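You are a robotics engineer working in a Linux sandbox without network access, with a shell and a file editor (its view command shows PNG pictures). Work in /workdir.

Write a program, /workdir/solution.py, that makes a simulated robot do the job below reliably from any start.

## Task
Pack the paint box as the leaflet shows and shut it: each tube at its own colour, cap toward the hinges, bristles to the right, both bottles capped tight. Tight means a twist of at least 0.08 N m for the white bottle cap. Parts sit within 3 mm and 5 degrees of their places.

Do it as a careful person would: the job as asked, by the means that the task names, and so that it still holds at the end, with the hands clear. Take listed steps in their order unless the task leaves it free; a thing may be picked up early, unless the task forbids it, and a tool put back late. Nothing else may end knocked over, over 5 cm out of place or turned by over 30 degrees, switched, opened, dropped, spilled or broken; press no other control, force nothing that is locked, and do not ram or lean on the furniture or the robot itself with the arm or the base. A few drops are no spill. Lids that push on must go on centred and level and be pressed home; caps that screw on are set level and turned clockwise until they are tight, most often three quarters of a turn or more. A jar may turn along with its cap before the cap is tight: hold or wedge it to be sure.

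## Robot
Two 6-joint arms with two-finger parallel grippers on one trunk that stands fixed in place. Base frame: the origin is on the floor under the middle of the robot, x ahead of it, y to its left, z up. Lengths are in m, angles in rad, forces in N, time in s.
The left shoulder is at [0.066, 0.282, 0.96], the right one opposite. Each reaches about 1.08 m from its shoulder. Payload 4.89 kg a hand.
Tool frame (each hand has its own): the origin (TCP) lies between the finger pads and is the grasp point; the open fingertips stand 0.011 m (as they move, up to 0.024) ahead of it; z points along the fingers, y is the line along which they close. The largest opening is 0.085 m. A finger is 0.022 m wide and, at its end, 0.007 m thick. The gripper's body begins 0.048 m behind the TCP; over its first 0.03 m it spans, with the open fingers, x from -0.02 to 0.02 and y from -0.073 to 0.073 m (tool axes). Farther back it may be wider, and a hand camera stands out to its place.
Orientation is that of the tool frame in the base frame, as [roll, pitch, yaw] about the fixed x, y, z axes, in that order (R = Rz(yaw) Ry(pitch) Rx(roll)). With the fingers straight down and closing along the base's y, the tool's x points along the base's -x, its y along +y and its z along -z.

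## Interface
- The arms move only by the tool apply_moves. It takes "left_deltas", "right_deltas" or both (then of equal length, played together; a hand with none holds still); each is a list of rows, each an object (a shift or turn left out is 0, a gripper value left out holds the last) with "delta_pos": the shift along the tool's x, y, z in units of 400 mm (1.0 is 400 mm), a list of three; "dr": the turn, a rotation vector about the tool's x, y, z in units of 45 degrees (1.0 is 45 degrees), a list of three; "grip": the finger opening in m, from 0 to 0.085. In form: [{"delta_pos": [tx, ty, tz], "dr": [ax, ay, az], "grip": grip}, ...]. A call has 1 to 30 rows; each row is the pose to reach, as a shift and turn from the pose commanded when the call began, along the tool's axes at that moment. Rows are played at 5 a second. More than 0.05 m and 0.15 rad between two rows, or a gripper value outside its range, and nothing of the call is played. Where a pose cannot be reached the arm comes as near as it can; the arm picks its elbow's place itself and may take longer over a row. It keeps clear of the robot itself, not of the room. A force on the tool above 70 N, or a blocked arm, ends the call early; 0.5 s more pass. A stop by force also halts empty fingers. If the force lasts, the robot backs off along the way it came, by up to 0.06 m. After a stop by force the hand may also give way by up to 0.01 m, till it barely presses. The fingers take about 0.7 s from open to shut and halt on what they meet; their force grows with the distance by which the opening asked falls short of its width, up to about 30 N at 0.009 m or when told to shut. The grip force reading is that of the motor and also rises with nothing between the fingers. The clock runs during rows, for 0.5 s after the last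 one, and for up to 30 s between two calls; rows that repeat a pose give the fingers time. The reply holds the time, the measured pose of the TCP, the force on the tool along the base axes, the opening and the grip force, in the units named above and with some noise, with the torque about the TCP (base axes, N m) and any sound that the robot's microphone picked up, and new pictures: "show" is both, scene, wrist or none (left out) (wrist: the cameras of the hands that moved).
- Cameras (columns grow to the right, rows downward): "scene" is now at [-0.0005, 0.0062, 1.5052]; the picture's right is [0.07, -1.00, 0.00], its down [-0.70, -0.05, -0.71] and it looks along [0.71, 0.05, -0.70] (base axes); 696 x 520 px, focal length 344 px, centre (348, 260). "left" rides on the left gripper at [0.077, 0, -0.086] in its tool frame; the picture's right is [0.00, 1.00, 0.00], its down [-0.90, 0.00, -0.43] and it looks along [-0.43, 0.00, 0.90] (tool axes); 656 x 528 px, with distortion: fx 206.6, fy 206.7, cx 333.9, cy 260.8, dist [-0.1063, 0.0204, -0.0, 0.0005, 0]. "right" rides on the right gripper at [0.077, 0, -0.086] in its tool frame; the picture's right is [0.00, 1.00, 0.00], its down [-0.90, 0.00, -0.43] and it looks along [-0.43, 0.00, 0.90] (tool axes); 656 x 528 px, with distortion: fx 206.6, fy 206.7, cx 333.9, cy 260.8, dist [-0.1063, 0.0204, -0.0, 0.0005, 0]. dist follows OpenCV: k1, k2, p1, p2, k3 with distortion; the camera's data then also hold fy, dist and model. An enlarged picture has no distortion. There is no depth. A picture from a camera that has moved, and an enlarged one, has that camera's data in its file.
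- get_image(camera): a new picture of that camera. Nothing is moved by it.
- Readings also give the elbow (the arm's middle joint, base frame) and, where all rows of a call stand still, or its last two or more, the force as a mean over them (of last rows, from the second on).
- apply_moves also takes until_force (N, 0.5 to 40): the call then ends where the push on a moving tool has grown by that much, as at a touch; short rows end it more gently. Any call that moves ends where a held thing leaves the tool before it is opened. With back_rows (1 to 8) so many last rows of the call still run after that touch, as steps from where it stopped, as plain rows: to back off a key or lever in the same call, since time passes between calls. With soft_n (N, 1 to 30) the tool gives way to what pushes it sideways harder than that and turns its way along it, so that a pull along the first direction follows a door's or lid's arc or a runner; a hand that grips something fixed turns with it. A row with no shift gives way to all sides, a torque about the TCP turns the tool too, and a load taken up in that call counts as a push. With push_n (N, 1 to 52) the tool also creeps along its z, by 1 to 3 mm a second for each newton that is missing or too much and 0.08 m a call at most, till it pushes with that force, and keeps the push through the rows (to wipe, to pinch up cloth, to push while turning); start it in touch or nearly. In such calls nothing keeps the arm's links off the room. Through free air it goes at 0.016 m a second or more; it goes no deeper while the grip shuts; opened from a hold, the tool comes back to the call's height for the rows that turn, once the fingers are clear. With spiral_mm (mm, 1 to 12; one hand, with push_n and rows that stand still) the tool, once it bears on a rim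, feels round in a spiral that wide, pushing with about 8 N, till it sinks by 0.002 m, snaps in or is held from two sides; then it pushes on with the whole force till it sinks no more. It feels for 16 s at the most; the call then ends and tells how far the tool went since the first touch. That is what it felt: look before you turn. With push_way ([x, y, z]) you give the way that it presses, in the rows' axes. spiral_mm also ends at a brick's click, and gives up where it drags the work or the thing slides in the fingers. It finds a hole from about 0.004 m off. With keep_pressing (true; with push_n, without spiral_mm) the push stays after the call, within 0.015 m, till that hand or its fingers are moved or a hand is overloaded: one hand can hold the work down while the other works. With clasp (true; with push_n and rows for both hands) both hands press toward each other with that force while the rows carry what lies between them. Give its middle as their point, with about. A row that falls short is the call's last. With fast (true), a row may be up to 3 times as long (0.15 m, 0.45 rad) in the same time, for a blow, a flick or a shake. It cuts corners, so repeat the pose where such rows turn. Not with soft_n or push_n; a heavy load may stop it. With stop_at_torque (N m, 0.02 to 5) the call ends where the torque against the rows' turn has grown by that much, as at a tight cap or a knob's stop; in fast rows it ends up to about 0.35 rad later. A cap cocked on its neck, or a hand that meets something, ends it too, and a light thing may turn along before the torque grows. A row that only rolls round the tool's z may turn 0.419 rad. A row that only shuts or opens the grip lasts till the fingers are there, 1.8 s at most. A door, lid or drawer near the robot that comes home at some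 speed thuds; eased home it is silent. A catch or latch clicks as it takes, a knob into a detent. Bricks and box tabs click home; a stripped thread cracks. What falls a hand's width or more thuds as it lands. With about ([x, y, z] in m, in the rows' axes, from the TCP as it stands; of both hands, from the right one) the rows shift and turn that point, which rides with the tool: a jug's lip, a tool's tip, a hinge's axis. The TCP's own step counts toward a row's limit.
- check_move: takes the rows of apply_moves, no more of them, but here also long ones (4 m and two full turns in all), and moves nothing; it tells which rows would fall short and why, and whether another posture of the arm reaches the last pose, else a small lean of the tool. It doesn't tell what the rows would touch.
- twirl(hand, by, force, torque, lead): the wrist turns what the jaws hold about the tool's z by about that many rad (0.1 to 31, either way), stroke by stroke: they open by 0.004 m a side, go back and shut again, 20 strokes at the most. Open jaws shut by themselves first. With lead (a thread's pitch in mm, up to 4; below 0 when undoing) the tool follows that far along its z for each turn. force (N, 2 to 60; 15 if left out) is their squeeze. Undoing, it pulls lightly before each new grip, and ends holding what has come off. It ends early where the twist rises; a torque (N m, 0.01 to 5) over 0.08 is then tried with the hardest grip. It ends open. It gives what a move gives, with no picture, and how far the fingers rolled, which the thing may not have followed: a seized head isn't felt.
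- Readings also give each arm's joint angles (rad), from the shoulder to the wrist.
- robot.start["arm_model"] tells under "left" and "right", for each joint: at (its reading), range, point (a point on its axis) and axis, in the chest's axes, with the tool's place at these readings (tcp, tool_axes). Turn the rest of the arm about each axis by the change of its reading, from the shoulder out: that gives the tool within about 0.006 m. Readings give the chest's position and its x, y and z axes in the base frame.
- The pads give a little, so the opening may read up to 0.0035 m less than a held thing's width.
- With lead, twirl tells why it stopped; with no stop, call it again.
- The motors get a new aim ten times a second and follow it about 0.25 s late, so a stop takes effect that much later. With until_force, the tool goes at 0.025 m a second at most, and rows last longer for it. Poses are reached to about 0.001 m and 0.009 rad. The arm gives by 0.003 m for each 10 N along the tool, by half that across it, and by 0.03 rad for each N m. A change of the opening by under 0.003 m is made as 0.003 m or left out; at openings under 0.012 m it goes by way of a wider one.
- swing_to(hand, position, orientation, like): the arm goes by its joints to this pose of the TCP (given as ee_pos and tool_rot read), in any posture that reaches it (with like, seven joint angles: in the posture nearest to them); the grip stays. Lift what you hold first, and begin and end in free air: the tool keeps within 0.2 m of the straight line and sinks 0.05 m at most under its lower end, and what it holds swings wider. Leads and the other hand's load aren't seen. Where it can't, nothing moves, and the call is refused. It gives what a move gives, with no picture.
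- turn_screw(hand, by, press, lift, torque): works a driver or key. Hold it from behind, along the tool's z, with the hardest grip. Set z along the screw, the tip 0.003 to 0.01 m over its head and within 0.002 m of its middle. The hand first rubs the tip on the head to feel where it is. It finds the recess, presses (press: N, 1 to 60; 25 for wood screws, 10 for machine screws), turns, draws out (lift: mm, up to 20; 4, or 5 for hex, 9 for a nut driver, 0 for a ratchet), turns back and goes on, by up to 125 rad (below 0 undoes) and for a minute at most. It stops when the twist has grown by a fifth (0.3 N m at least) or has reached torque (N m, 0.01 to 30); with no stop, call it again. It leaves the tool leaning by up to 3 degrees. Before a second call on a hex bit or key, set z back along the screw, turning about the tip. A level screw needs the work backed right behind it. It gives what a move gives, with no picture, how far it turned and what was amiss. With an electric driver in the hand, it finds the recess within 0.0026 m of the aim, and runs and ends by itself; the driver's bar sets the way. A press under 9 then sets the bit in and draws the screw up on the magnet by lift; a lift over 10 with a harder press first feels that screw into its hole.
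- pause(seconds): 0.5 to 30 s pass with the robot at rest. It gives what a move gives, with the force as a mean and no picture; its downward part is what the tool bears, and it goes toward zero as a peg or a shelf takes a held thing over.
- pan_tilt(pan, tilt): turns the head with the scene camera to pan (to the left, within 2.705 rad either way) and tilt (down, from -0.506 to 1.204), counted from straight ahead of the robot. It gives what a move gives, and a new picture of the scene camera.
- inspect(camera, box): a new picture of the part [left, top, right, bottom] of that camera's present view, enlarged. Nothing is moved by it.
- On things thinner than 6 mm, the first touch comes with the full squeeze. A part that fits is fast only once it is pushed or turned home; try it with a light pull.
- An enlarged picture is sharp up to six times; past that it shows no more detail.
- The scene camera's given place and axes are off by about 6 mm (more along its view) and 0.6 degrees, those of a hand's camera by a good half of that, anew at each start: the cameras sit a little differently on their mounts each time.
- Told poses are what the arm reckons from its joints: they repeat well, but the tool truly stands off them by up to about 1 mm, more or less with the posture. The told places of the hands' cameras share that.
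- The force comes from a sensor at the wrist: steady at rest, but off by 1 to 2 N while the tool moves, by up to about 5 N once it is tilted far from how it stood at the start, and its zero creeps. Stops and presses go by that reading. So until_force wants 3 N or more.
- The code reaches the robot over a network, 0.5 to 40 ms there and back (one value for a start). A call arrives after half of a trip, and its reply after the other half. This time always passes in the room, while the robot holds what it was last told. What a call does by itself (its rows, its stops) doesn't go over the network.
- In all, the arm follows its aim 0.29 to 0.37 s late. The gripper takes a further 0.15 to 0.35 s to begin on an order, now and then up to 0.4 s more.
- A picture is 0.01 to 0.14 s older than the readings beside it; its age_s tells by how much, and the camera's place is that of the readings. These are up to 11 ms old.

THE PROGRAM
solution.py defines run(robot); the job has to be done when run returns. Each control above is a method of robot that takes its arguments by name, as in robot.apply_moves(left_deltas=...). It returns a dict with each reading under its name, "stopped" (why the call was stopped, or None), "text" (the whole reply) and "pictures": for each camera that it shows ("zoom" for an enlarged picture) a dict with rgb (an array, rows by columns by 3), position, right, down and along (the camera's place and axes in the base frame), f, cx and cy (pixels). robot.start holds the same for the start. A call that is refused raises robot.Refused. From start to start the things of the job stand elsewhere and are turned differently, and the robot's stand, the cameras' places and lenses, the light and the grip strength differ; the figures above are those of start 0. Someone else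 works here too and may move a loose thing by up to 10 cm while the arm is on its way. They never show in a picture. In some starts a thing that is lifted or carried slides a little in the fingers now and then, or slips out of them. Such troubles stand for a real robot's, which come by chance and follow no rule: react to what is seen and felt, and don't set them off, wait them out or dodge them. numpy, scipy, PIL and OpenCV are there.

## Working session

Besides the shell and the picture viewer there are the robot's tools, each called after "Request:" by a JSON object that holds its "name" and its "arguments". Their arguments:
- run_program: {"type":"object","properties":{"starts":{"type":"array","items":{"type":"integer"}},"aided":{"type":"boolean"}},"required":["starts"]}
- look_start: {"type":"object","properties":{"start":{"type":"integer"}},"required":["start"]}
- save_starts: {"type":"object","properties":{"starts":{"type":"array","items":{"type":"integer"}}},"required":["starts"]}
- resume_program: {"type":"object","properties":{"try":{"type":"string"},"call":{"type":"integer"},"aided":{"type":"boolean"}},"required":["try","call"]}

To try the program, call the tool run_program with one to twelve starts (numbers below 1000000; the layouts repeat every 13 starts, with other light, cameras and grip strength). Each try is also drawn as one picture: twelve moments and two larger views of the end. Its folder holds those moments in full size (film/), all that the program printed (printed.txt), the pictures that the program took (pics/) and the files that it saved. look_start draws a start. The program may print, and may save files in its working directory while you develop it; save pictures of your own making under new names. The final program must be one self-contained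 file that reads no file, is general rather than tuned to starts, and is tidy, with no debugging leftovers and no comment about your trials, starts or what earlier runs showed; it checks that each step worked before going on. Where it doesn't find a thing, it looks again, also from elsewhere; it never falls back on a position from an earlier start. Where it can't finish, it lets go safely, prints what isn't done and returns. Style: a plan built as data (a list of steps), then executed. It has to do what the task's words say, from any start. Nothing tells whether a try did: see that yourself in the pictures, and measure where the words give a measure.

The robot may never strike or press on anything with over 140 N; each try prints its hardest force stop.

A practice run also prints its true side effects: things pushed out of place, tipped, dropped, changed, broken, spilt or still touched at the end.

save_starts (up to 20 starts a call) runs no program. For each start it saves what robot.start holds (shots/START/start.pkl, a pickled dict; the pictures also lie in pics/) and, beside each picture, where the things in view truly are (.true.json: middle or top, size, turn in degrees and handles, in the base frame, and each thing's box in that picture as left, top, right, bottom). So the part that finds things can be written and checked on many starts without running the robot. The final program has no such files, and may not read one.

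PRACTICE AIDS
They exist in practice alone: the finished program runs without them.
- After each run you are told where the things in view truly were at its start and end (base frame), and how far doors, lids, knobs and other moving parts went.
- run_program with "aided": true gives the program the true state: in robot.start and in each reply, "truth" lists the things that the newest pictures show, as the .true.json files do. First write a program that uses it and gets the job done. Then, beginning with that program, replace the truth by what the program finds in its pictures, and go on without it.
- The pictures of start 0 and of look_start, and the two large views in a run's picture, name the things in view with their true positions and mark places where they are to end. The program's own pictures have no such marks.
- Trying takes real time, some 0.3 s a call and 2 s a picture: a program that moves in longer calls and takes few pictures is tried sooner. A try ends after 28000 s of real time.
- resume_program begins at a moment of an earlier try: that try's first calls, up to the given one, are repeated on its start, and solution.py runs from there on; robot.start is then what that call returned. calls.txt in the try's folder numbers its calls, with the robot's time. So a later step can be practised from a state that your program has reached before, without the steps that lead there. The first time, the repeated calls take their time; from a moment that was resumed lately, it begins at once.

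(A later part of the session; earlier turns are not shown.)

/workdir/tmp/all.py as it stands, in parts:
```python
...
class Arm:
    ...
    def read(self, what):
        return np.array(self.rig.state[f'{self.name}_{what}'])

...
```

Request:
{"name": "run_program", "arguments": {"starts": [120,121,122,123,124,125,126,127]}}

```text
start 120: the program ran to its end; ended at 859 s after 565 calls; force stops 0; side effects: none; picture: runs/052_start120/film.png
truly, at the start (base frame, m): walnut paint box middle [0.813, 0.015, 0.771], turned -88.0 degrees; small white paint tube middle [0.864, 0.354, 0.758], turned -83.0 degrees; small yellow paint tube middle [0.726, 0.289, 0.758], turned -83.0 degrees; small ochre paint tube middle [0.867, 0.232, 0.758], turned -88.0 degrees; small orange paint tube middle [0.722, 0.41, 0.758], turned -93.0 degrees; small crimson paint tube middle [0.865, 0.292, 0.758], turned -93.0 degrees; small violet paint tube middle [0.727, 0.228, 0.758], turned -93.0 degrees; small blue paint tube middle [0.724, 0.35, 0.758], turned -88.0 degrees; small umber paint tube middle [0.862, 0.414, 0.758], turned -88.0 degrees; tube keeper bar middle [0.665, 0.011, 0.759], turned -88.0 degrees; box divider middle [0.904, -0.378, 0.767], turned -88.0 degrees; box dipper middle [0.612, -0.262, 0.756], turned -89.0 degrees; square medium bottle middle [0.924, -0.197, 0.777], turned -88.0 degrees; square medium bottle middle [0.967, -0.28, 0.777], turned 13.0 degrees; short black brush middle [0.692, -0.294, 0.768], turned -88.0 degrees; short black brush middle [0.732, -0.293, 0.768], turned -88.0 degrees
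truly, at the end (base frame, m): walnut paint box middle [0.812, 0.016, 0.771], turned -89.0 degrees; small white paint tube middle [0.855, 0.142, 0.764], turned -90.0 degrees; small yellow paint tube middle [0.856, 0.107, 0.764], turned -89.0 degrees; small ochre paint tube middle [0.857, 0.071, 0.764], turned -89.0 degrees; small orange paint tube middle [0.857, 0.035, 0.764], turned -89.0 degrees; small crimson paint tube middle [0.858, 0.0, 0.764], turned -87.0 degrees; small violet paint tube middle [0.859, -0.038, 0.764], turned -89.0 degrees; small blue paint tube middle [0.861, -0.073, 0.764], turned -89.0 degrees; small umber paint tube middle [0.862, -0.109, 0.764], turned -87.0 degrees; tube keeper bar middle [0.825, 0.016, 0.781], turned -89.0 degrees; box divider middle [0.758, 0.004, 0.773], turned -89.0 degrees; box dipper middle [0.759, -0.026, 0.773], turned -159.0 degrees; square medium bottle middle [0.761, -0.115, 0.783], turned 93.0 degrees; square medium bottle middle [0.76, -0.069, 0.783], turned -87.0 degrees; short black brush middle [0.729, 0.086, 0.782], turned -89.0 degrees; short black brush middle [0.756, 0.088, 0.783], turned -89.0 degrees
there is no way to move the brush

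start 121: the program ran to its end; ended at 877 s after 573 calls; force stops 0; side effects: none; picture: runs/052_start121/film.png
truly, at the start (base frame, m): walnut paint box middle [0.829, 0.116, 0.771], turned -92.0 degrees; small white paint tube middle [0.9, 0.451, 0.758], turned -87.0 degrees; small yellow paint tube middle [0.758, 0.395, 0.758], turned -87.0 degrees; small ochre paint tube middle [0.896, 0.329, 0.758], turned -92.0 degrees; small orange paint tube middle [0.762, 0.517, 0.758], turned -97.0 degrees; small crimson paint tube middle [0.898, 0.39, 0.758], turned -97.0 degrees; small violet paint tube middle [0.756, 0.334, 0.758], turned -97.0 degrees; small blue paint tube middle [0.76, 0.456, 0.758], turned -92.0 degrees; small umber paint tube middle [0.902, 0.512, 0.758], turned -92.0 degrees; tube keeper bar middle [0.67, 0.103, 0.759], turned 81.0 degrees; box divider middle [0.896, -0.281, 0.767], turned -92.0 degrees; box dipper middle [0.61, -0.232, 0.755], turned 35.0 degrees; square medium bottle middle [0.927, -0.102, 0.777], turned -92.0 degrees; square medium bottle middle [0.924, -0.18, 0.777], turned 17.0 degrees; short black brush middle [0.689, -0.184, 0.768], turned -92.0 degrees; short black brush middle [0.729, -0.186, 0.768], turned -92.0 degrees
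truly, at the end (base frame, m): walnut paint box middle [0.829, 0.117, 0.771], turned -92.0 degrees; small white paint tube middle [0.878, 0.241, 0.764], turned -93.0 degrees; small yellow paint tube middle [0.878, 0.206, 0.764], turned -92.0 degrees; small ochre paint tube middle [0.877, 0.169, 0.764], turned -92.0 degrees; small orange paint tube middle [0.876, 0.133, 0.764], turned -91.0 degrees; small crimson paint tube middle [0.873, 0.096, 0.764], turned -94.0 degrees; small violet paint tube middle [0.873, 0.062, 0.764], turned -92.0 degrees; small blue paint tube middle [0.872, 0.025, 0.764], turned -91.0 degrees; small umber paint tube middle [0.87, -0.01, 0.764], turned -91.0 degrees; tube keeper bar middle [0.842, 0.117, 0.781], turned 88.0 degrees; box divider middle [0.775, 0.109, 0.773], turned -92.0 degrees; square medium bottle middle [0.77, -0.01, 0.783], turned -1.0 degrees; square medium bottle middle [0.772, 0.036, 0.783], turned 90.0 degrees; short black brush middle [0.777, 0.191, 0.782], turned -92.0 degrees; short black brush middle [0.75, 0.194, 0.782], turned -92.0 degrees; short black brush middle [0.803, 0.191, 0.782], turned -92.0 degrees
the keeper bar did not go in

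start 122: the program ran to its end; ended at 799 s after 540 calls; force stops 0; side effects: none; picture: runs/052_start122/film.png
truly, at the start (base frame, m): walnut paint box middle [0.825, 0.01, 0.771], turned -90.0 degrees; small white paint tube middle [0.886, 0.347, 0.758], turned -85.0 degrees; small yellow paint tube middle [0.746, 0.286, 0.758], turned -85.0 degrees; small ochre paint tube middle [0.886, 0.225, 0.758], turned -90.0 degrees; small orange paint tube middle [0.746, 0.408, 0.758], turned -95.0 degrees; small crimson paint tube middle [0.886, 0.286, 0.758], turned -95.0 degrees; small violet paint tube middle [0.746, 0.225, 0.758], turned -95.0 degrees; small blue paint tube middle [0.746, 0.347, 0.758], turned -90.0 degrees; small umber paint tube middle [0.886, 0.408, 0.758], turned -90.0 degrees; tube keeper bar middle [0.677, 0.01, 0.759], turned -90.0 degrees; box divider middle [0.905, -0.385, 0.767], turned -90.0 degrees; box dipper middle [0.894, -0.315, 0.767], turned -178.0 degrees; square medium bottle middle [0.93, -0.205, 0.777], turned -90.0 degrees; square medium bottle middle [1.012, -0.347, 0.765], turned -135.0 degrees; short black brush middle [0.695, -0.295, 0.768], turned -90.0 degrees; short black brush middle [0.735, -0.295, 0.768], turned -90.0 degrees
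truly, at the end (base frame, m): walnut paint box middle [0.825, 0.009, 0.771], turned -90.0 degrees; small white paint tube middle [0.871, 0.135, 0.764], turned -91.0 degrees; small yellow paint tube middle [0.871, 0.099, 0.764], turned -90.0 degrees; small ochre paint tube middle [0.872, 0.063, 0.764], turned -90.0 degrees; small orange paint tube middle [0.871, 0.028, 0.764], turned -90.0 degrees; small crimson paint tube middle [0.871, -0.007, 0.764], turned -88.0 degrees; small violet paint tube middle [0.872, -0.045, 0.764], turned -90.0 degrees; small blue paint tube middle [0.871, -0.081, 0.764], turned -90.0 degrees; small umber paint tube middle [0.871, -0.117, 0.764], turned -90.0 degrees; tube keeper bar middle [0.838, 0.009, 0.781], turned 90.0 degrees; box divider middle [0.772, -0.001, 0.773], turned -90.0 degrees; box dipper middle [0.771, -0.031, 0.773], turned -118.0 degrees; square medium bottle middle [0.771, -0.074, 0.783], turned -89.0 degrees; square medium bottle middle [0.771, -0.12, 0.783], turned -88.0 degrees; short black brush middle [0.797, 0.082, 0.782], turned -90.0 degrees; short black brush middle [0.745, 0.083, 0.783], turned -90.0 degrees

start 123: the program ran to its end; ended at 985 s after 605 calls; force stops 0; side effects: none; picture: runs/052_start123/film.png
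truly, at the start (base frame, m): walnut paint box middle [0.825, -0.04, 0.771], turned -90.0 degrees; small white paint tube middle [0.885, 0.297, 0.758], turned -85.0 degrees; small yellow paint tube middle [0.745, 0.236, 0.758], turned -85.0 degrees; small ochre paint tube middle [0.885, 0.175, 0.758], turned -90.0 degrees; small orange paint tube middle [0.745, 0.358, 0.758], turned -95.0 degrees; small crimson paint tube middle [0.885, 0.236, 0.758], turned -95.0 degrees; small violet paint tube middle [0.745, 0.175, 0.758], turned -95.0 degrees; small blue paint tube middle [0.745, 0.297, 0.758], turned -90.0 degrees; small umber paint tube middle [0.885, 0.358, 0.758], turned -90.0 degrees; tube keeper bar middle [0.677, -0.04, 0.759], turned -90.0 degrees; box divider middle [0.905, -0.435, 0.767], turned -90.0 degrees; box dipper middle [0.639, -0.342, 0.755], turned 178.0 degrees; square medium bottle middle [0.945, -0.246, 0.777], turned -38.0 degrees; square medium bottle middle [0.957, -0.394, 0.777], turned 46.0 degrees; short black brush middle [0.695, -0.345, 0.768], turned -90.0 degrees; short black brush middle [0.735, -0.345, 0.768], turned -90.0 degrees
truly, at the end (base frame, m): walnut paint box middle [0.825, -0.04, 0.771], turned -90.0 degrees; small white paint tube middle [0.871, 0.085, 0.764], turned -91.0 degrees; small yellow paint tube middle [0.871, 0.05, 0.764], turned -90.0 degrees; small ochre paint tube middle [0.871, 0.015, 0.764], turned -90.0 degrees; small orange paint tube middle [0.871, -0.023, 0.764], turned -90.0 degrees; small crimson paint tube middle [0.871, -0.058, 0.764], turned -90.0 degrees; small violet paint tube middle [0.871, -0.094, 0.764], turned -89.0 degrees; small blue paint tube middle [0.871, -0.13, 0.764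], turned -90.0 degrees; small umber paint tube middle [0.871, -0.166, 0.764], turned -90.0 degrees; tube keeper bar middle [0.838, -0.04, 0.781], turned 90.0 degrees; box divider middle [0.77, -0.05, 0.773], turned 90.0 degrees; box dipper middle [0.772, -0.079, 0.773], turned -122.0 degrees; square medium bottle middle [0.771, -0.169, 0.783], turned -180.0 degrees; square medium bottle middle [0.771, -0.123, 0.783], turned 1.0 degrees; short black brush middle [0.797, 0.034, 0.783], turned -90.0 degrees; short black brush middle [0.771, 0.033, 0.782], turned -90.0 degrees
there is no way to move the violet tube

start 124: the program ran to its end; ended at 879 s after 577 calls; force stops 0; side effects: none; picture: runs/052_start124/film.png
truly, at the start (base frame, m): walnut paint box middle [0.834, 0.073, 0.771], turned -91.0 degrees; small white paint tube middle [0.898, 0.41, 0.758], turned -86.0 degrees; small yellow paint tube middle [0.757, 0.35, 0.758], turned -86.0 degrees; small ochre paint tube middle [0.896, 0.287, 0.758], turned -91.0 degrees; small orange paint tube middle [0.758, 0.472, 0.758], turned -96.0 degrees; small crimson paint tube middle [0.897, 0.348, 0.758], turned -96.0 degrees; small violet paint tube middle [0.756, 0.289, 0.758], turned -96.0 degrees; small blue paint tube middle [0.758, 0.411, 0.758], turned -91.0 degrees; small umber paint tube middle [0.898, 0.47, 0.758], turned -91.0 degrees; tube keeper bar middle [0.645, 0.195, 0.746], turned 93.0 degrees; box divider middle [0.91, -0.323, 0.767], turned -91.0 degrees; box dipper middle [0.967, -0.248, 0.767], turned -90.0 degrees; square medium bottle middle [0.937, -0.143, 0.777], turned -91.0 degrees; square medium bottle middle [0.912, -0.229, 0.777], turned -121.0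 degrees; short black brush middle [0.701, -0.231, 0.768], turned -91.0 degrees; short black brush middle [0.741, -0.231, 0.768], turned -91.0 degrees
truly, at the end (base frame, m): walnut paint box middle [0.834, 0.074, 0.771], turned -91.0 degrees; small white paint tube middle [0.881, 0.199, 0.764], turned -91.0 degrees; small yellow paint tube middle [0.88, 0.162, 0.764], turned -93.0 degrees; small ochre paint tube middle [0.88, 0.127, 0.764], turned -91.0 degrees; small orange paint tube middle [0.879, 0.092, 0.764], turned -91.0 degrees; small crimson paint tube middle [0.879, 0.055, 0.764], turned -90.0 degrees; small violet paint tube middle [0.88, 0.019, 0.764], turned -90.0 degrees; small blue paint tube middle [0.879, -0.018, 0.764], turned -91.0 degrees; small umber paint tube middle [0.879, -0.053, 0.764], turned -91.0 degrees; tube keeper bar middle [0.846, 0.075, 0.781], turned -91.0 degrees; box divider middle [0.78, 0.064, 0.773], turned -91.0 degrees; square medium bottle middle [0.778, -0.054, 0.783], turned 1.0 degrees; square medium bottle middle [0.779, -0.009, 0.783], turned 0.0 degrees; short black brush middle [0.806, 0.147, 0.782], turned -90.0 degrees; short black brush middle [0.78, 0.148, 0.782], turned -90.0 degrees; short black brush middle [0.754, 0.148, 0.782], turned -91.0 degrees
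the keeper bar did not go in

start 125: the program ran to its end; ended at 1127 s after 694 calls; force stops 0; side effects: none; picture: runs/052_start125/film.png
truly, at the start (base frame, m): walnut paint box middle [0.848, 0.098, 0.771], turned 93.0 degrees; small white paint tube middle [0.899, 0.448, 0.758], turned -86.0 degrees; small yellow paint tube middle [0.758, 0.39, 0.758], turned -86.0 degrees; small ochre paint tube middle [0.896, 0.326, 0.758], turned -91.0 degrees; small orange paint tube middle [0.76, 0.512, 0.758], turned -96.0 degrees; small crimson paint tube middle [0.898, 0.387, 0.758], turned -96.0 degrees; small violet paint tube middle [0.756, 0.329, 0.758], turned -96.0 degrees; small blue paint tube middle [0.759, 0.451, 0.758], turned -91.0 degrees; small umber paint tube middle [0.9, 0.509, 0.758], turned -91.0 degrees; tube keeper bar middle [0.683, 0.116, 0.759], turned -91.0 degrees; box divider middle [0.901, -0.285, 0.767], turned -91.0 degrees; box dipper middle [0.895, -0.23, 0.767], turned -27.0 degrees; square medium bottle middle [1.03, -0.096, 0.756], turned -65.0 degrees; square medium bottle middle [0.908, -0.168, 0.777], turned 158.0 degrees; short black brush middle [0.694, -0.19, 0.768], turned -91.0 degrees; short black brush middle [0.734, -0.191, 0.768], turned -91.0 degrees
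truly, at the end (base frame, m): walnut paint box middle [0.833, 0.111, 0.771], turned -91.0 degrees; small white paint tube middle [0.881, 0.236, 0.764], turned -92.0 degrees; small yellow paint tube middle [0.881, 0.2, 0.764], turned -92.0 degrees; small ochre paint tube middle [0.88, 0.164, 0.764], turned -91.0 degrees; small orange paint tube middle [0.88, 0.129, 0.764], turned -90.0 degrees; small crimson paint tube middle [0.879, 0.092, 0.764], turned -91.0 degrees; small violet paint tube middle [0.879, 0.056, 0.764], turned -90.0 degrees; small blue paint tube middle [0.878, 0.02, 0.764], turned -91.0 degrees; small umber paint tube middle [0.878, -0.016, 0.764], turned -91.0 degrees; tube keeper bar middle [0.846, 0.111, 0.781], turned -91.0 degrees; short black brush middle [0.755, 0.185, 0.783], turned -91.0 degrees; short black brush middle [0.807, 0.184, 0.782], turned -91.0 degrees; short black brush middle [0.78, 0.184, 0.782], turned -91.0 degrees

start 126: the program ran to its end; ended at 996 s after 614 calls; force stops 0; side effects: none; picture: runs/052_start126/film.png
truly, at the start (base frame, m): walnut paint box middle [0.834, 0.009, 0.771], turned -91.0 degrees; small white paint tube middle [0.902, 0.344, 0.758], turned -86.0 degrees; small yellow paint tube middle [0.761, 0.286, 0.758], turned -86.0 degrees; small ochre paint tube middle [0.899, 0.222, 0.758], turned -91.0 degrees; small orange paint tube middle [0.763, 0.408, 0.758], turned -96.0 degrees; small crimson paint tube middle [0.901, 0.283, 0.758], turned -96.0 degrees; small violet paint tube middle [0.759, 0.225, 0.758], turned -96.0 degrees; small blue paint tube middle [0.762, 0.347, 0.758], turned -91.0 degrees; small umber paint tube middle [0.903, 0.405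, 0.758], turned -91.0 degrees; tube keeper bar middle [0.66, -0.029, 0.757], turned -102.0 degrees; box divider middle [0.906, -0.388, 0.767], turned -91.0 degrees; box dipper middle [0.807, -0.439, 0.76], turned 24.0 degrees; square medium bottle middle [0.935, -0.208, 0.777], turned -91.0 degrees; square medium bottle middle [0.974, -0.279, 0.777], turned -34.0 degrees; short black brush middle [0.698, -0.293, 0.768], turned -91.0 degrees; short black brush middle [0.738, -0.294, 0.768], turned -91.0 degrees
truly, at the end (base frame, m): walnut paint box middle [0.834, 0.009, 0.771], turned -91.0 degrees; small white paint tube middle [0.883, 0.133, 0.764], turned -93.0 degrees; small yellow paint tube middle [0.882, 0.096, 0.764], turned -92.0 degrees; small ochre paint tube middle [0.882, 0.062, 0.764], turned -91.0 degrees; small orange paint tube middle [0.881, 0.025, 0.764], turned -91.0 degrees; small crimson paint tube middle [0.88, -0.009, 0.764], turned -90.0 degrees; small violet paint tube middle [0.88, -0.047, 0.764], turned -91.0 degrees; small blue paint tube middle [0.878, -0.082, 0.764], turned -91.0 degrees; small umber paint tube middle [0.878, -0.118, 0.764], turned -90.0 degrees; tube keeper bar middle [0.847, 0.009, 0.781], turned 89.0 degrees; box divider middle [0.78, 0.0, 0.773], turned -91.0 degrees; box dipper middle [0.78, -0.03, 0.773], turned 84.0 degrees; square medium bottle middle [0.778, -0.073, 0.783], turned -90.0 degrees; square medium bottle middle [0.777, -0.119, 0.783], turned 90.0 degrees; short black brush middle [0.807, 0.082, 0.782], turned -91.0 degrees; short black brush middle [0.781, 0.083, 0.782], turned -91.0 degrees
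the fingers did not close on the keeper bar
there is no way to move the keeper bar

start 127: the program ran to its end; ended at 863 s after 541 calls; force stops 0; side effects: none; picture: runs/052_start127/film.png
truly, at the start (base frame, m): walnut paint box middle [0.795, -0.066, 0.771], turned -95.0 degrees; small white paint tube middle [0.883, 0.265, 0.758], turned -90.0 degrees; small yellow paint tube middle [0.738, 0.216, 0.758], turned -90.0 degrees; small ochre paint tube middle [0.873, 0.144, 0.758], turned -95.0 degrees; small orange paint tube middle [0.748, 0.337, 0.758], turned -100.0 degrees; small crimson paint tube middle [0.878, 0.204, 0.758], turned -100.0 degrees; small violet paint tube middle [0.733, 0.155, 0.758], turned -100.0 degrees; small blue paint tube middle [0.743, 0.277, 0.758], turned -95.0 degrees; small umber paint tube middle [0.888, 0.326, 0.758], turned -95.0 degrees; tube keeper bar middle [0.648, -0.054, 0.759], turned -95.0 degrees; box divider middle [0.843, -0.466, 0.767], turned -95.0 degrees; box dipper middle [0.844, -0.391, 0.767], turned -93.0 degrees; square medium bottle middle [0.925, -0.273, 0.777], turned -130.0 degrees; square medium bottle middle [0.972, -0.35, 0.756], turned -68.0 degrees; short black brush middle [0.641, -0.359, 0.768], turned -95.0 degrees; short black brush middle [0.681, -0.362, 0.768], turned -95.0 degrees
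truly, at the end (base frame, m): walnut paint box middle [0.795, -0.066, 0.771], turned -95.0 degrees; small white paint tube middle [0.85, 0.056, 0.764], turned -96.0 degrees; small yellow paint tube middle [0.848, 0.02, 0.764], turned -96.0 degrees; small ochre paint tube middle [0.845, -0.016, 0.764], turned -94.0 degrees; small orange paint tube middle [0.842, -0.051, 0.764], turned -95.0 degrees; small crimson paint tube middle [0.84, -0.087, 0.764], turned -95.0 degrees; small violet paint tube middle [0.836, -0.123, 0.764], turned -95.0 degrees; small blue paint tube middle [0.834, -0.16, 0.764], turned -95.0 degrees; small umber paint tube middle [0.831, -0.195, 0.764], turned -93.0 degrees; tube keeper bar middle [0.808, -0.066, 0.781], turned -95.0 degrees; box divider middle [0.74, -0.071, 0.773], turned -95.0 degrees; box dipper middle [0.737, -0.1, 0.773], turned -33.0 degrees; square medium bottle middle [0.731, -0.19, 0.783], turned -94.0 degrees; square medium bottle middle [0.734, -0.144, 0.783], turned -3.0 degrees; short black brush middle [0.721, 0.014, 0.783], turned -95.0 degrees; short black brush middle [0.772, 0.009, 0.782], turned -95.0 degrees
there is no way to move the keeper bar
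```

```bash
cd /workdir && ls runs/052_start120 && ls runs/052_start120/film | head -20 && for s in 120 121 122 123 124 125 126 127; do echo "== $s"; cat runs/052_start$s/printed.txt; done; ls dev
```

```text
calls.txt
film
film.png
pics
printed.txt
solution.py
00_0s.png
01_49s.png
02_85s.png
03_106s.png
04_153s.png
05_189s.png
06_262s.png
07_325s.png
08_453s.png
09_588s.png
10_787s.png
11_859s.png
== 120
there is no way to move the brush
== 121
the keeper bar did not go in
== 122
== 123
there is no way to move the violet tube
== 124
the keeper bar did not go in
== 125
== 126
the fingers did not close on the keeper bar
there is no way to move the keeper bar
== 127
there is no way to move the keeper bar
ba.py
build.sh
build0.sh
cmp86.py
e1.py
e2.py
ed.py
hooks.py
lib.py
m.py
m0.py
margins.py
meas.py
mem.py
mont.py
pfit.py
pk2png.py
rep.sh
res.sh
rig0.py
seq.py
surv.py
sv.py
t1.py
t10.py
t11.py
t12.py
t13.py
t14.py
t15.py
t16.py
t17.py
t18.py
t19.py
t2.py
t20.py
t21.py
t22.py
t23.py
t24.py
t25.py
t26.py
t27.py
t28.py
t29.py
t3.py
t30.py
t31.py
t32.py
t33.py
t34.py
t4.py
t5.py
t50.py
t51.py
t52.py
t53.py
t54.py
t55.py
t56.py
t57.py
t58.py
t59.py
t6.py
t60.py
t61.py
t62.py
t63.py
t7.py
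t70.py
t71.py
t72.py
t73.py
t74.py
t75.py
t76.py
t77.py
t78.py
t79.py
t8.py
t80.py
t81.py
t82.py
t83.py
t84.py
t85.py
t86.py
t87.py
t88.py
t89.py
t9.py
t90.py
t91.py
tri.py
upto.sh
x1.py
x2.py
x3.py
x4.py
x5.py
xlib.py
```

View /workdir/runs/052_start120/film.png

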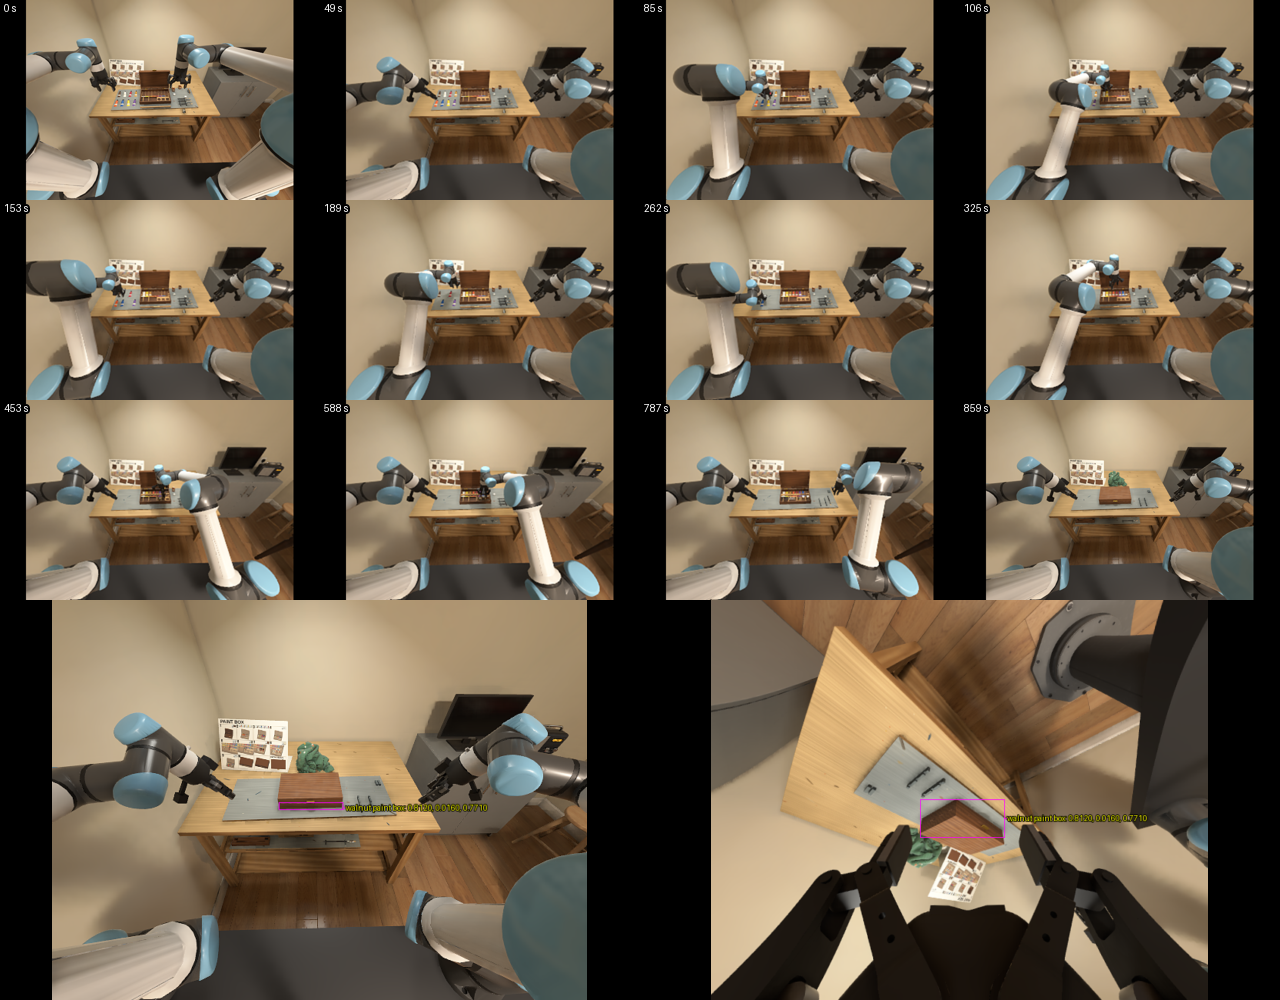

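```bash
cd /workdir && cat > dev/ends.py <<'E'
import numpy as np, sys
E = {
120: ((.812,.016,-89),[(.855,.142,-90),(.856,.107,-89),(.857,.071,-89),(.857,.035,-89),(.858,0,-87),(.859,-.038,-89),(.861,-.073,-89),(.862,-.109,-87)],[(.825,.016,-89),(.758,.004,-89),(.759,-.026,None),(.761,-.115,93),(.76,-.069,-87),(.729,.086,-89),(.756,.088,-89)]),
121: ((.829,.117,-92),[(.878,.241,-93),(.878,.206,-92),(.877,.169,-92),(.876,.133,-91),(.873,.096,-94),(.873,.062,-92),(.872,.025,-91),(.87,-.01,-91)],[(.842,.117,88),(.775,.109,-92),(.77,-.01,-1),(.772,.036,90),(.777,.191,-92),(.75,.194,-92),(.803,.191,-92)]),
122: ((.825,.009,-90),[(.871,.135,-91),(.871,.099,-90),(.872,.063,-90),(.871,.028,-90),(.871,-.007,-88),(.872,-.045,-90),(.871,-.081,-90),(.871,-.117,-90)],[(.838,.009,90),(.772,-.001,-90),(.771,-.031,None),(.771,-.074,-89),(.771,-.12,-88),(.797,.082,-90),(.745,.083,-90)]),
123: ((.825,-.04,-90),[(.871,.085,-91),(.871,.05,-90),(.871,.015,-90),(.871,-.023,-90),(.871,-.058,-90),(.871,-.094,-89),(.871,-.13,-90),(.871,-.166,-90)],[(.838,-.04,90),(.77,-.05,90),(.772,-.079,None),(.771,-.169,-180),(.771,-.123,1),(.797,.034,-90),(.771,.033,-90)]),
124: ((.834,.074,-91),[(.881,.199,-91),(.88,.162,-93),(.88,.127,-91),(.879,.092,-91),(.879,.055,-90),(.88,.019,-90),(.879,-.018,-91),(.879,-.053,-91)],[(.846,.075,-91),(.78,.064,-91),(.778,-.054,1),(.779,-.009,0),(.806,.147,-90),(.78,.148,-90),(.754,.148,-91)]),
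125: ((.833,.111,-91),[(.881,.236,-92),(.881,.2,-92),(.88,.164,-91),(.88,.129,-90),(.879,.092,-91),(.879,.056,-90),(.878,.02,-91),(.878,-.016,-91)],[(.846,.111,-91),(.755,.185,-91),(.807,.184,-91),(.78,.184,-91)]),
126: ((.834,.009,-91),[(.883,.133,-93),(.882,.096,-92),(.882,.062,-91),(.881,.025,-91),(.88,-.009,-90),(.88,-.047,-91),(.878,-.082,-91),(.878,-.118,-90)],[(.847,.009,89),(.78,0,-91),(.78,-.03,None),(.778,-.073,-90),(.777,-.119,90),(.807,.082,-91),(.781,.083,-91)]),
127: ((.795,-.066,-95),[(.85,.056,-96),(.848,.02,-96),(.845,-.016,-94),(.842,-.051,-95),(.84,-.087,-95),(.836,-.123,-95),(.834,-.16,-95),(.831,-.195,-93)],[(.808,-.066,-95),(.74,-.071,-95),(.737,-.1,None),(.731,-.19,-94),(.734,-.144,-3),(.721,.014,-95),(.772,.009,-95)]),
}
try: exec(open('dev/ends_more.py').read())
except FileNotFoundError: pass
OTH=[('bar',0,13.2,180),('div',10.55,-54,180),('dip',40.4,-54,0),('bot',83.7,-54,90),('bot',129.5,-54,90)]+[('bru',-74,y,360) for y in (-28,-54,-80)]
for s,(box,tubes,rest) in E.items():
    if len(sys.argv)>1 and s<int(sys.argv[1]): continue
    def errs(dy):
        a=np.radians(box[2]+dy); R=np.array([[np.cos(a),np.sin(a)],[-np.sin(a),np.cos(a)]]); out=[]
        for k,t in enumerate(tubes):
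            p=R@(np.array(t[:2])-box[:2])*1000; out.append(('t%d'%k,np.hypot(*(p-(-126.9+36.25*k,46.3))),abs(t[2]-box[2])))
        for t in rest:
            p=R@(np.array(t[:2])-box[:2])*1000; n,x,y,m=min(OTH,key=lambda o:np.hypot(*(p-o[1:3])))
            out.append((n,np.hypot(*(p-(x,y))),0 if t[2] is None else abs((t[2]-box[2]+m/2)%m-m/2)))
        return out
    o=errs(0); w=max(o,key=lambda e:e[1]); v=max(o,key=lambda e:e[2])
    print(s,'listed',len(o),'worst place %s %.1f mm'%w[:2],'worst turn %s %d deg'%(v[0],v[2]))
E
python dev/ends.py; cat dev/seq.py dev/m.py; for s in 120 121 122 123 124 125 126 127; do echo "== $s"; grep -n -i twirl runs/052_start$s/calls.txt | cut -c1-220; done; ls runs/052_start120/pics | tail -24
```

```text
120 listed 15 worst place bru 3.1 mm worst turn t4 2 deg
121 listed 15 worst place t4 2.1 mm worst turn t4 2 deg
122 listed 15 worst place t4 2.1 mm worst turn t4 2 deg
123 listed 15 worst place t0 1.9 mm worst turn t0 1 deg
124 listed 15 worst place t1 2.6 mm worst turn t1 2 deg
125 listed 12 worst place bru 2.0 mm worst turn t0 1 deg
126 listed 15 worst place t1 2.8 mm worst turn t0 2 deg
127 listed 15 worst place t0 2.2 mm worst turn t7 2 deg
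# list the pictures of a tidy run with time, camera position
import sys,glob,json,re
run=sys.argv[1]; lo,hi=float(sys.argv[2]),float(sys.argv[3])
calls=[l.split() for l in open(f'/workdir/runs/{run}/calls.txt') if l[0].isdigit()]
ins=[c for c in calls if c[3]=='inspect']; pics=sorted(glob.glob(f'/workdir/runs/{run}/pics/*_zoom.json'))
for c,p in zip(ins,pics):
    if lo<=float(c[1])<=hi:
        d=json.load(open(p)); print('%s@%s/%s(%.2f,%.2f,%.2f)'%(re.findall(r'(\d+)_zoom',p)[0],c[0],c[1][:-2],*d['position']),end=' ')
print()
import sys,cv2,numpy as np
run,cols,sc=sys.argv[1],int(sys.argv[2]),float(sys.argv[3])
ims=[]
for n in sys.argv[4:]:
    im=cv2.imread(f'/workdir/runs/{run}/pics/{int(n):03d}_zoom.png')[::-1,::-1].copy()
    im=cv2.resize(im,(int(656*sc),int(528*sc)),interpolation=cv2.INTER_AREA); cv2.putText(im,n,(4,16),0,.55,(0,255,0),2); ims.append(im)
while len(ims)%cols: ims.append(ims[0]*0)
cv2.imwrite('/workdir/tmp/a.png',np.vstack([np.hstack(ims[i:i+cols]) for i in range(0,len(ims),cols)]))
== 120
408:408 587.6 s twirl
444:444 670.9 s twirl
== 121
431:431 641.6 s twirl
472:472 736.4 s twirl
== 122
400:400 570.8 s twirl
440:440 658.5 s twirl
== 123
466:466 753.0 s twirl
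505:505 843.0 s twirl
== 124
438:438 644.3 s twirl
476:476 732.1 s twirl
== 125
553:553 880.0 s twirl
591:591 976.2 s twirl
== 126
474:474 759.8 s twirl
511:511 851.3 s twirl
== 127
410:410 638.2 s twirl
446:446 726.5 s twirl
569_zoom.json
569_zoom.png
571_zoom.json
571_zoom.png
579_zoom.json
579_zoom.png
580_zoom.json
580_zoom.png
582_zoom.json
582_zoom.png
583_zoom.json
583_zoom.png
591_zoom.json
591_zoom.png
595_zoom.json
595_zoom.png
597_zoom.json
597_zoom.png
599_zoom.json
599_zoom.png
602_zoom.json
602_zoom.png
613_zoom.json
613_zoom.png
```

Request:
{"name": "run_program", "arguments": {"starts": [128,129]}}

```text
start 128: the program ran to its end; ended at 1093 s after 646 calls; force stops 0; side effects: none; picture: runs/053_start128/film.png
truly, at the start (base frame, m): walnut paint box middle [0.871, 0.023, 0.771], turned 87.0 degrees; small white paint tube middle [0.9, 0.361, 0.758], turned -86.0 degrees; small yellow paint tube middle [0.759, 0.302, 0.758], turned -86.0 degrees; small ochre paint tube middle [0.898, 0.239, 0.758], turned -91.0 degrees; small orange paint tube middle [0.761, 0.424, 0.758], turned -96.0 degrees; small crimson paint tube middle [0.899, 0.3, 0.758], turned -96.0 degrees; small violet paint tube middle [0.758, 0.241, 0.758], turned -96.0 degrees; small blue paint tube middle [0.76, 0.363, 0.758], turned -91.0 degrees; small umber paint tube middle [0.901, 0.422, 0.758], turned -91.0 degrees; tube keeper bar middle [0.686, 0.027, 0.759], turned -91.0 degrees; box divider middle [0.907, -0.371, 0.767], turned -91.0 degrees; box dipper middle [0.937, -0.317, 0.767], turned -96.0 degrees; square medium bottle middle [0.91, -0.199, 0.777], turned -76.0 degrees; square medium bottle middle [0.934, -0.252, 0.777],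 turned -91.0 degrees; short black brush middle [0.699, -0.278, 0.768], turned -91.0 degrees; short black brush middle [0.739, -0.279, 0.768], turned -91.0 degrees
truly, at the end (base frame, m): walnut paint box middle [0.839, 0.025, 0.771], turned -92.0 degrees; small white paint tube middle [0.889, 0.149, 0.764], turned -93.0 degrees; small yellow paint tube middle [0.888, 0.113, 0.764], turned -92.0 degrees; small ochre paint tube middle [0.887, 0.078, 0.764], turned -93.0 degrees; small orange paint tube middle [0.886, 0.042, 0.764], turned -92.0 degrees; small crimson paint tube middle [0.885, 0.005, 0.764], turned -92.0 degrees; small violet paint tube middle [0.883, -0.03, 0.764], turned -92.0 degrees; small blue paint tube middle [0.883, -0.067, 0.764], turned -92.0 degrees; small umber paint tube middle [0.881, -0.102, 0.764], turned -90.0 degrees; tube keeper bar middle [0.852, 0.025, 0.781], turned -92.0 degrees; short black brush middle [0.788, 0.099, 0.782], turned -91.0 degrees; short black brush middle [0.814, 0.099, 0.782], turned -92.0 degrees; short black brush middle [0.762, 0.102, 0.783], turned -92.0 degrees
there is no way to move the keeper bar

start 129: the program ran to its end; ended at 1087 s after 673 calls; force stops 0; side effects: none; picture: runs/053_start129/film.png
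truly, at the start (base frame, m): walnut paint box middle [0.868, -0.008, 0.771], turned 91.0 degrees; small white paint tube middle [0.89, 0.351, 0.758], turned -85.0 degrees; small yellow paint tube middle [0.75, 0.29, 0.758], turned -85.0 degrees; small ochre paint tube middle [0.89, 0.229, 0.758], turned -90.0 degrees; small orange paint tube middle [0.749, 0.412, 0.758], turned -95.0 degrees; small crimson paint tube middle [0.89, 0.29, 0.758], turned -95.0 degrees; small violet paint tube middle [0.75, 0.229, 0.758], turned -95.0 degrees; small blue paint tube middle [0.75, 0.351, 0.758], turned -90.0 degrees; small umber paint tube middle [0.889, 0.412, 0.758], turned -90.0 degrees; tube keeper bar middle [0.649, -0.002, 0.756], turned 74.0 degrees; box divider middle [0.911, -0.381, 0.767], turned -90.0 degrees; box dipper middle [0.621, -0.328, 0.755], turned 67.0 degrees; square medium bottle middle [0.935, -0.201, 0.777], turned -90.0 degrees; square medium bottle middle [0.948, -0.304, 0.777], turned 52.0 degrees; short black brush middle [0.7, -0.291, 0.768], turned -90.0 degrees; short black brush middle [0.74, -0.291, 0.768], turned -90.0 degrees
truly, at the end (base frame, m): walnut paint box middle [0.833, 0.014, 0.771], turned -90.0 degrees; small white paint tube middle [0.878, 0.14, 0.764], turned -91.0 degrees; small yellow paint tube middle [0.878, 0.104, 0.764], turned -90.0 degrees; small ochre paint tube middle [0.879, 0.068, 0.764], turned -90.0 degrees; small orange paint tube middle [0.878, 0.032, 0.764], turned -89.0 degrees; small crimson paint tube middle [0.879, -0.003, 0.764], turned -89.0 degrees; small violet paint tube middle [0.88, -0.04, 0.764], turned -90.0 degrees; small blue paint tube middle [0.88, -0.076, 0.764], turned -90.0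 degrees; small umber paint tube middle [0.88, -0.112, 0.764], turned -89.0 degrees; tube keeper bar middle [0.846, 0.014, 0.781], turned -90.0 degrees; box dipper middle [0.779, -0.027, 0.773], turned 7.0 degrees; short black brush middle [0.804, 0.088, 0.782], turned -90.0 degrees; short black brush middle [0.778, 0.087, 0.783], turned -89.0 degrees; short black brush middle [0.753, 0.087, 0.783], turned -90.0 degrees
```

```bash
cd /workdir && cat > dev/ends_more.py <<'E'
E[128]=((.839,.025,-92),[(.889,.149,-93),(.888,.113,-92),(.887,.078,-93),(.886,.042,-92),(.885,.005,-92),(.883,-.03,-92),(.883,-.067,-92),(.881,-.102,-90)],[(.852,.025,-92),(.788,.099,-91),(.814,.099,-92),(.762,.102,-92)])
E[129]=((.833,.014,-90),[(.878,.14,-91),(.878,.104,-90),(.879,.068,-90),(.878,.032,-89),(.879,-.003,-89),(.88,-.04,-90),(.88,-.076,-90),(.88,-.112,-89)],[(.846,.014,-90),(.779,-.027,None),(.804,.088,-90),(.778,.087,-89),(.753,.087,-90)])
E
python dev/ends.py 128; f=$(ls shots/*/pics/*scene*.true.json shots/*/*scene*.true.json 2>/dev/null | head -1); echo $f; head -c 900 $f; echo; tail -48 runs/052_start120/calls.txt | cut -c1-100 | paste - - - ; cat src/80_plan.py
```

```text
128 listed 12 worst place bru 1.9 mm worst turn t7 2 deg
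129 listed 13 worst place t0 1.6 mm worst turn t0 1 deg
shots/0/pics/000_scene.true.json
{"time_s": 0.0, "things": [{"name": "walnut paint box", "centre": [0.829, 0.086, 0.771], "size": [0.32, 0.204, 0.038], "yaw": -93.0, "tilt": 0, "foot_top_z": [0.752, 0.79], "box": [287, 209, 395, 267]}, {"name": "small white paint tube", "centre": [0.909, 0.419, 0.758], "size": [0.029, 0.087, 0.02], "yaw": -88.0, "tilt": 8, "foot_top_z": [0.742, 0.774], "box": [244, 210, 255, 229]}, {"name": "small yellow paint tube", "centre": [0.766, 0.366, 0.758], "size": [0.029, 0.087, 0.02], "yaw": -88.0, "tilt": 8, "foot_top_z": [0.742, 0.774], "box": [247, 237, 259, 260]}, {"name": "small ochre paint tube", "centre": [0.902, 0.297, 0.758], "size": [0.029, 0.087, 0.02], "yaw": -93.0, "tilt": 8, "foot_top_z": [0.742, 0.774], "box": [277, 212, 289, 232]}, {"name": "small orange paint tube", "centre": [0.773, 0.488, 0.758], "size": [0.029, 0.087, 0.02], "yaw": -98.0, "tilt": 8, "foot_top_z": [0.742, 0
518 777.3 s inspect	519 787.1 s apply_moves	520 787.1 s inspect
521 788.3 s apply_moves	522 788.3 s inspect	523 790.0 s apply_moves
524 791.0 s apply_moves	525 792.0 s apply_moves	526 794.0 s apply_moves
527 795.4 s apply_moves	528 796.6 s apply_moves	529 801.3 s apply_moves
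530 801.3 s inspect	531 801.5 s inspect	532 803.3 s apply_moves
533 803.3 s inspect	534 803.4 s inspect	535 805.2 s apply_moves
536 806.2 s apply_moves	537 807.2 s apply_moves	538 808.2 s apply_moves
539 810.6 s apply_moves	540 812.2 s apply_moves	541 813.4 s apply_moves
542 813.5 s inspect	543 817.2 s apply_moves	544 819.0 s apply_moves
545 822.1 s apply_moves	546 822.1 s inspect	547 824.5 s apply_moves
548 824.5 s inspect	549 827.0 s apply_moves	550 827.0 s inspect
551 833.3 s apply_moves	552 833.4 s inspect	553 834.5 s apply_moves
554 835.5 s apply_moves	555 837.1 s apply_moves	556 839.1 s apply_moves
557 845.7 s apply_moves	558 849.3 s apply_moves	559 850.6 s apply_moves
560 852.2 s apply_moves	561 853.4 s apply_moves	562 854.4 s apply_moves
563 854.5 s inspect	564 857.3 s apply_moves	565 858.9 s apply_moves


# ---------------------------------------------------------------------------------- the job

def plan(scene):
    """The leaflet's steps, each as its words, the skill that does it and that skill's arguments."""
    # By a wall, a tube is turned a little about its tail to make room for the finger.
    tube_releases = [(-0.77 * yaw, z, yaw) for yaw in (0, -1, 1) for z in (3.6, 4.3, 5)]
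    return [
        ('find the box and the parts', Packer.find_everything),
        ('turn the box to face the robot', Packer.face_box),
        *[(f'lay the {tube.name} in its slot', Packer.pack, tube, Seat((x, 46.3, 12.3), 6, RESTING_TUBE, tube_releases))
          for tube, x in zip(scene.tubes.values(), SLOTS)],
        ('check the tubes', Packer.check, scene.tubes.values()),
        ('lay the keeper bar over the tubes', Packer.pack, scene.bar, Seat((0, BAR_NOTCH, 29.3), 15.7, off=(2.4, 2.4, 3))),
        ('slide the divider in', Packer.pack, scene.divider, Seat((DIVIDER_GROOVE, SOCKET_ROW, 21), 32, off=(2.4, 6, 2.4))),
        ('stand the dipper in its socket', Packer.pack, scene.dipper, Seat((SOCKETS[0], SOCKET_ROW, 21), 12, off=(2.4, 2.4, 4))),
        *[('stand a bottle in its socket', Packer.pack, bottle, Seat((x, SOCKET_ROW, 31), 12))
          for bottle, x in zip(scene.bottles, SOCKETS[1:])],
        *[('screw a cap on tight', Packer.screw_on, cap, x) for cap, x in zip(scene.caps, SOCKETS[1:])],
        *[('lay a brush in the racks', Packer.pack, brush, Seat((-74, y, 30.3), 8, releases=[(0, z, 0) for z in (0.5, 3, 5, 7, 8)]))
          for brush, y in zip(scene.brushes, NOTCHES)],
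        ('check what lies under the lid', Packer.check, [scene.bar, scene.divider, scene.dipper, *scene.brushes]),
        ('shut the lid', Packer.shut_lid),
    ]


def run(robot):
    packer = Packer(robot)
    steps = plan(packer.scene)
    try:
        while steps:
            _, skill, *arguments = steps[0]
            skill(packer, *arguments)
            steps.pop(0)
    except MISHAPS as trouble:
        print(f'Stopped, as {trouble}. Not done:', '; '.join(words for words, *_ in steps))
    try:
        packer.stand_back()
    except MISHAPS as trouble:
        print(f'Could not stand back, as {trouble}.')
```

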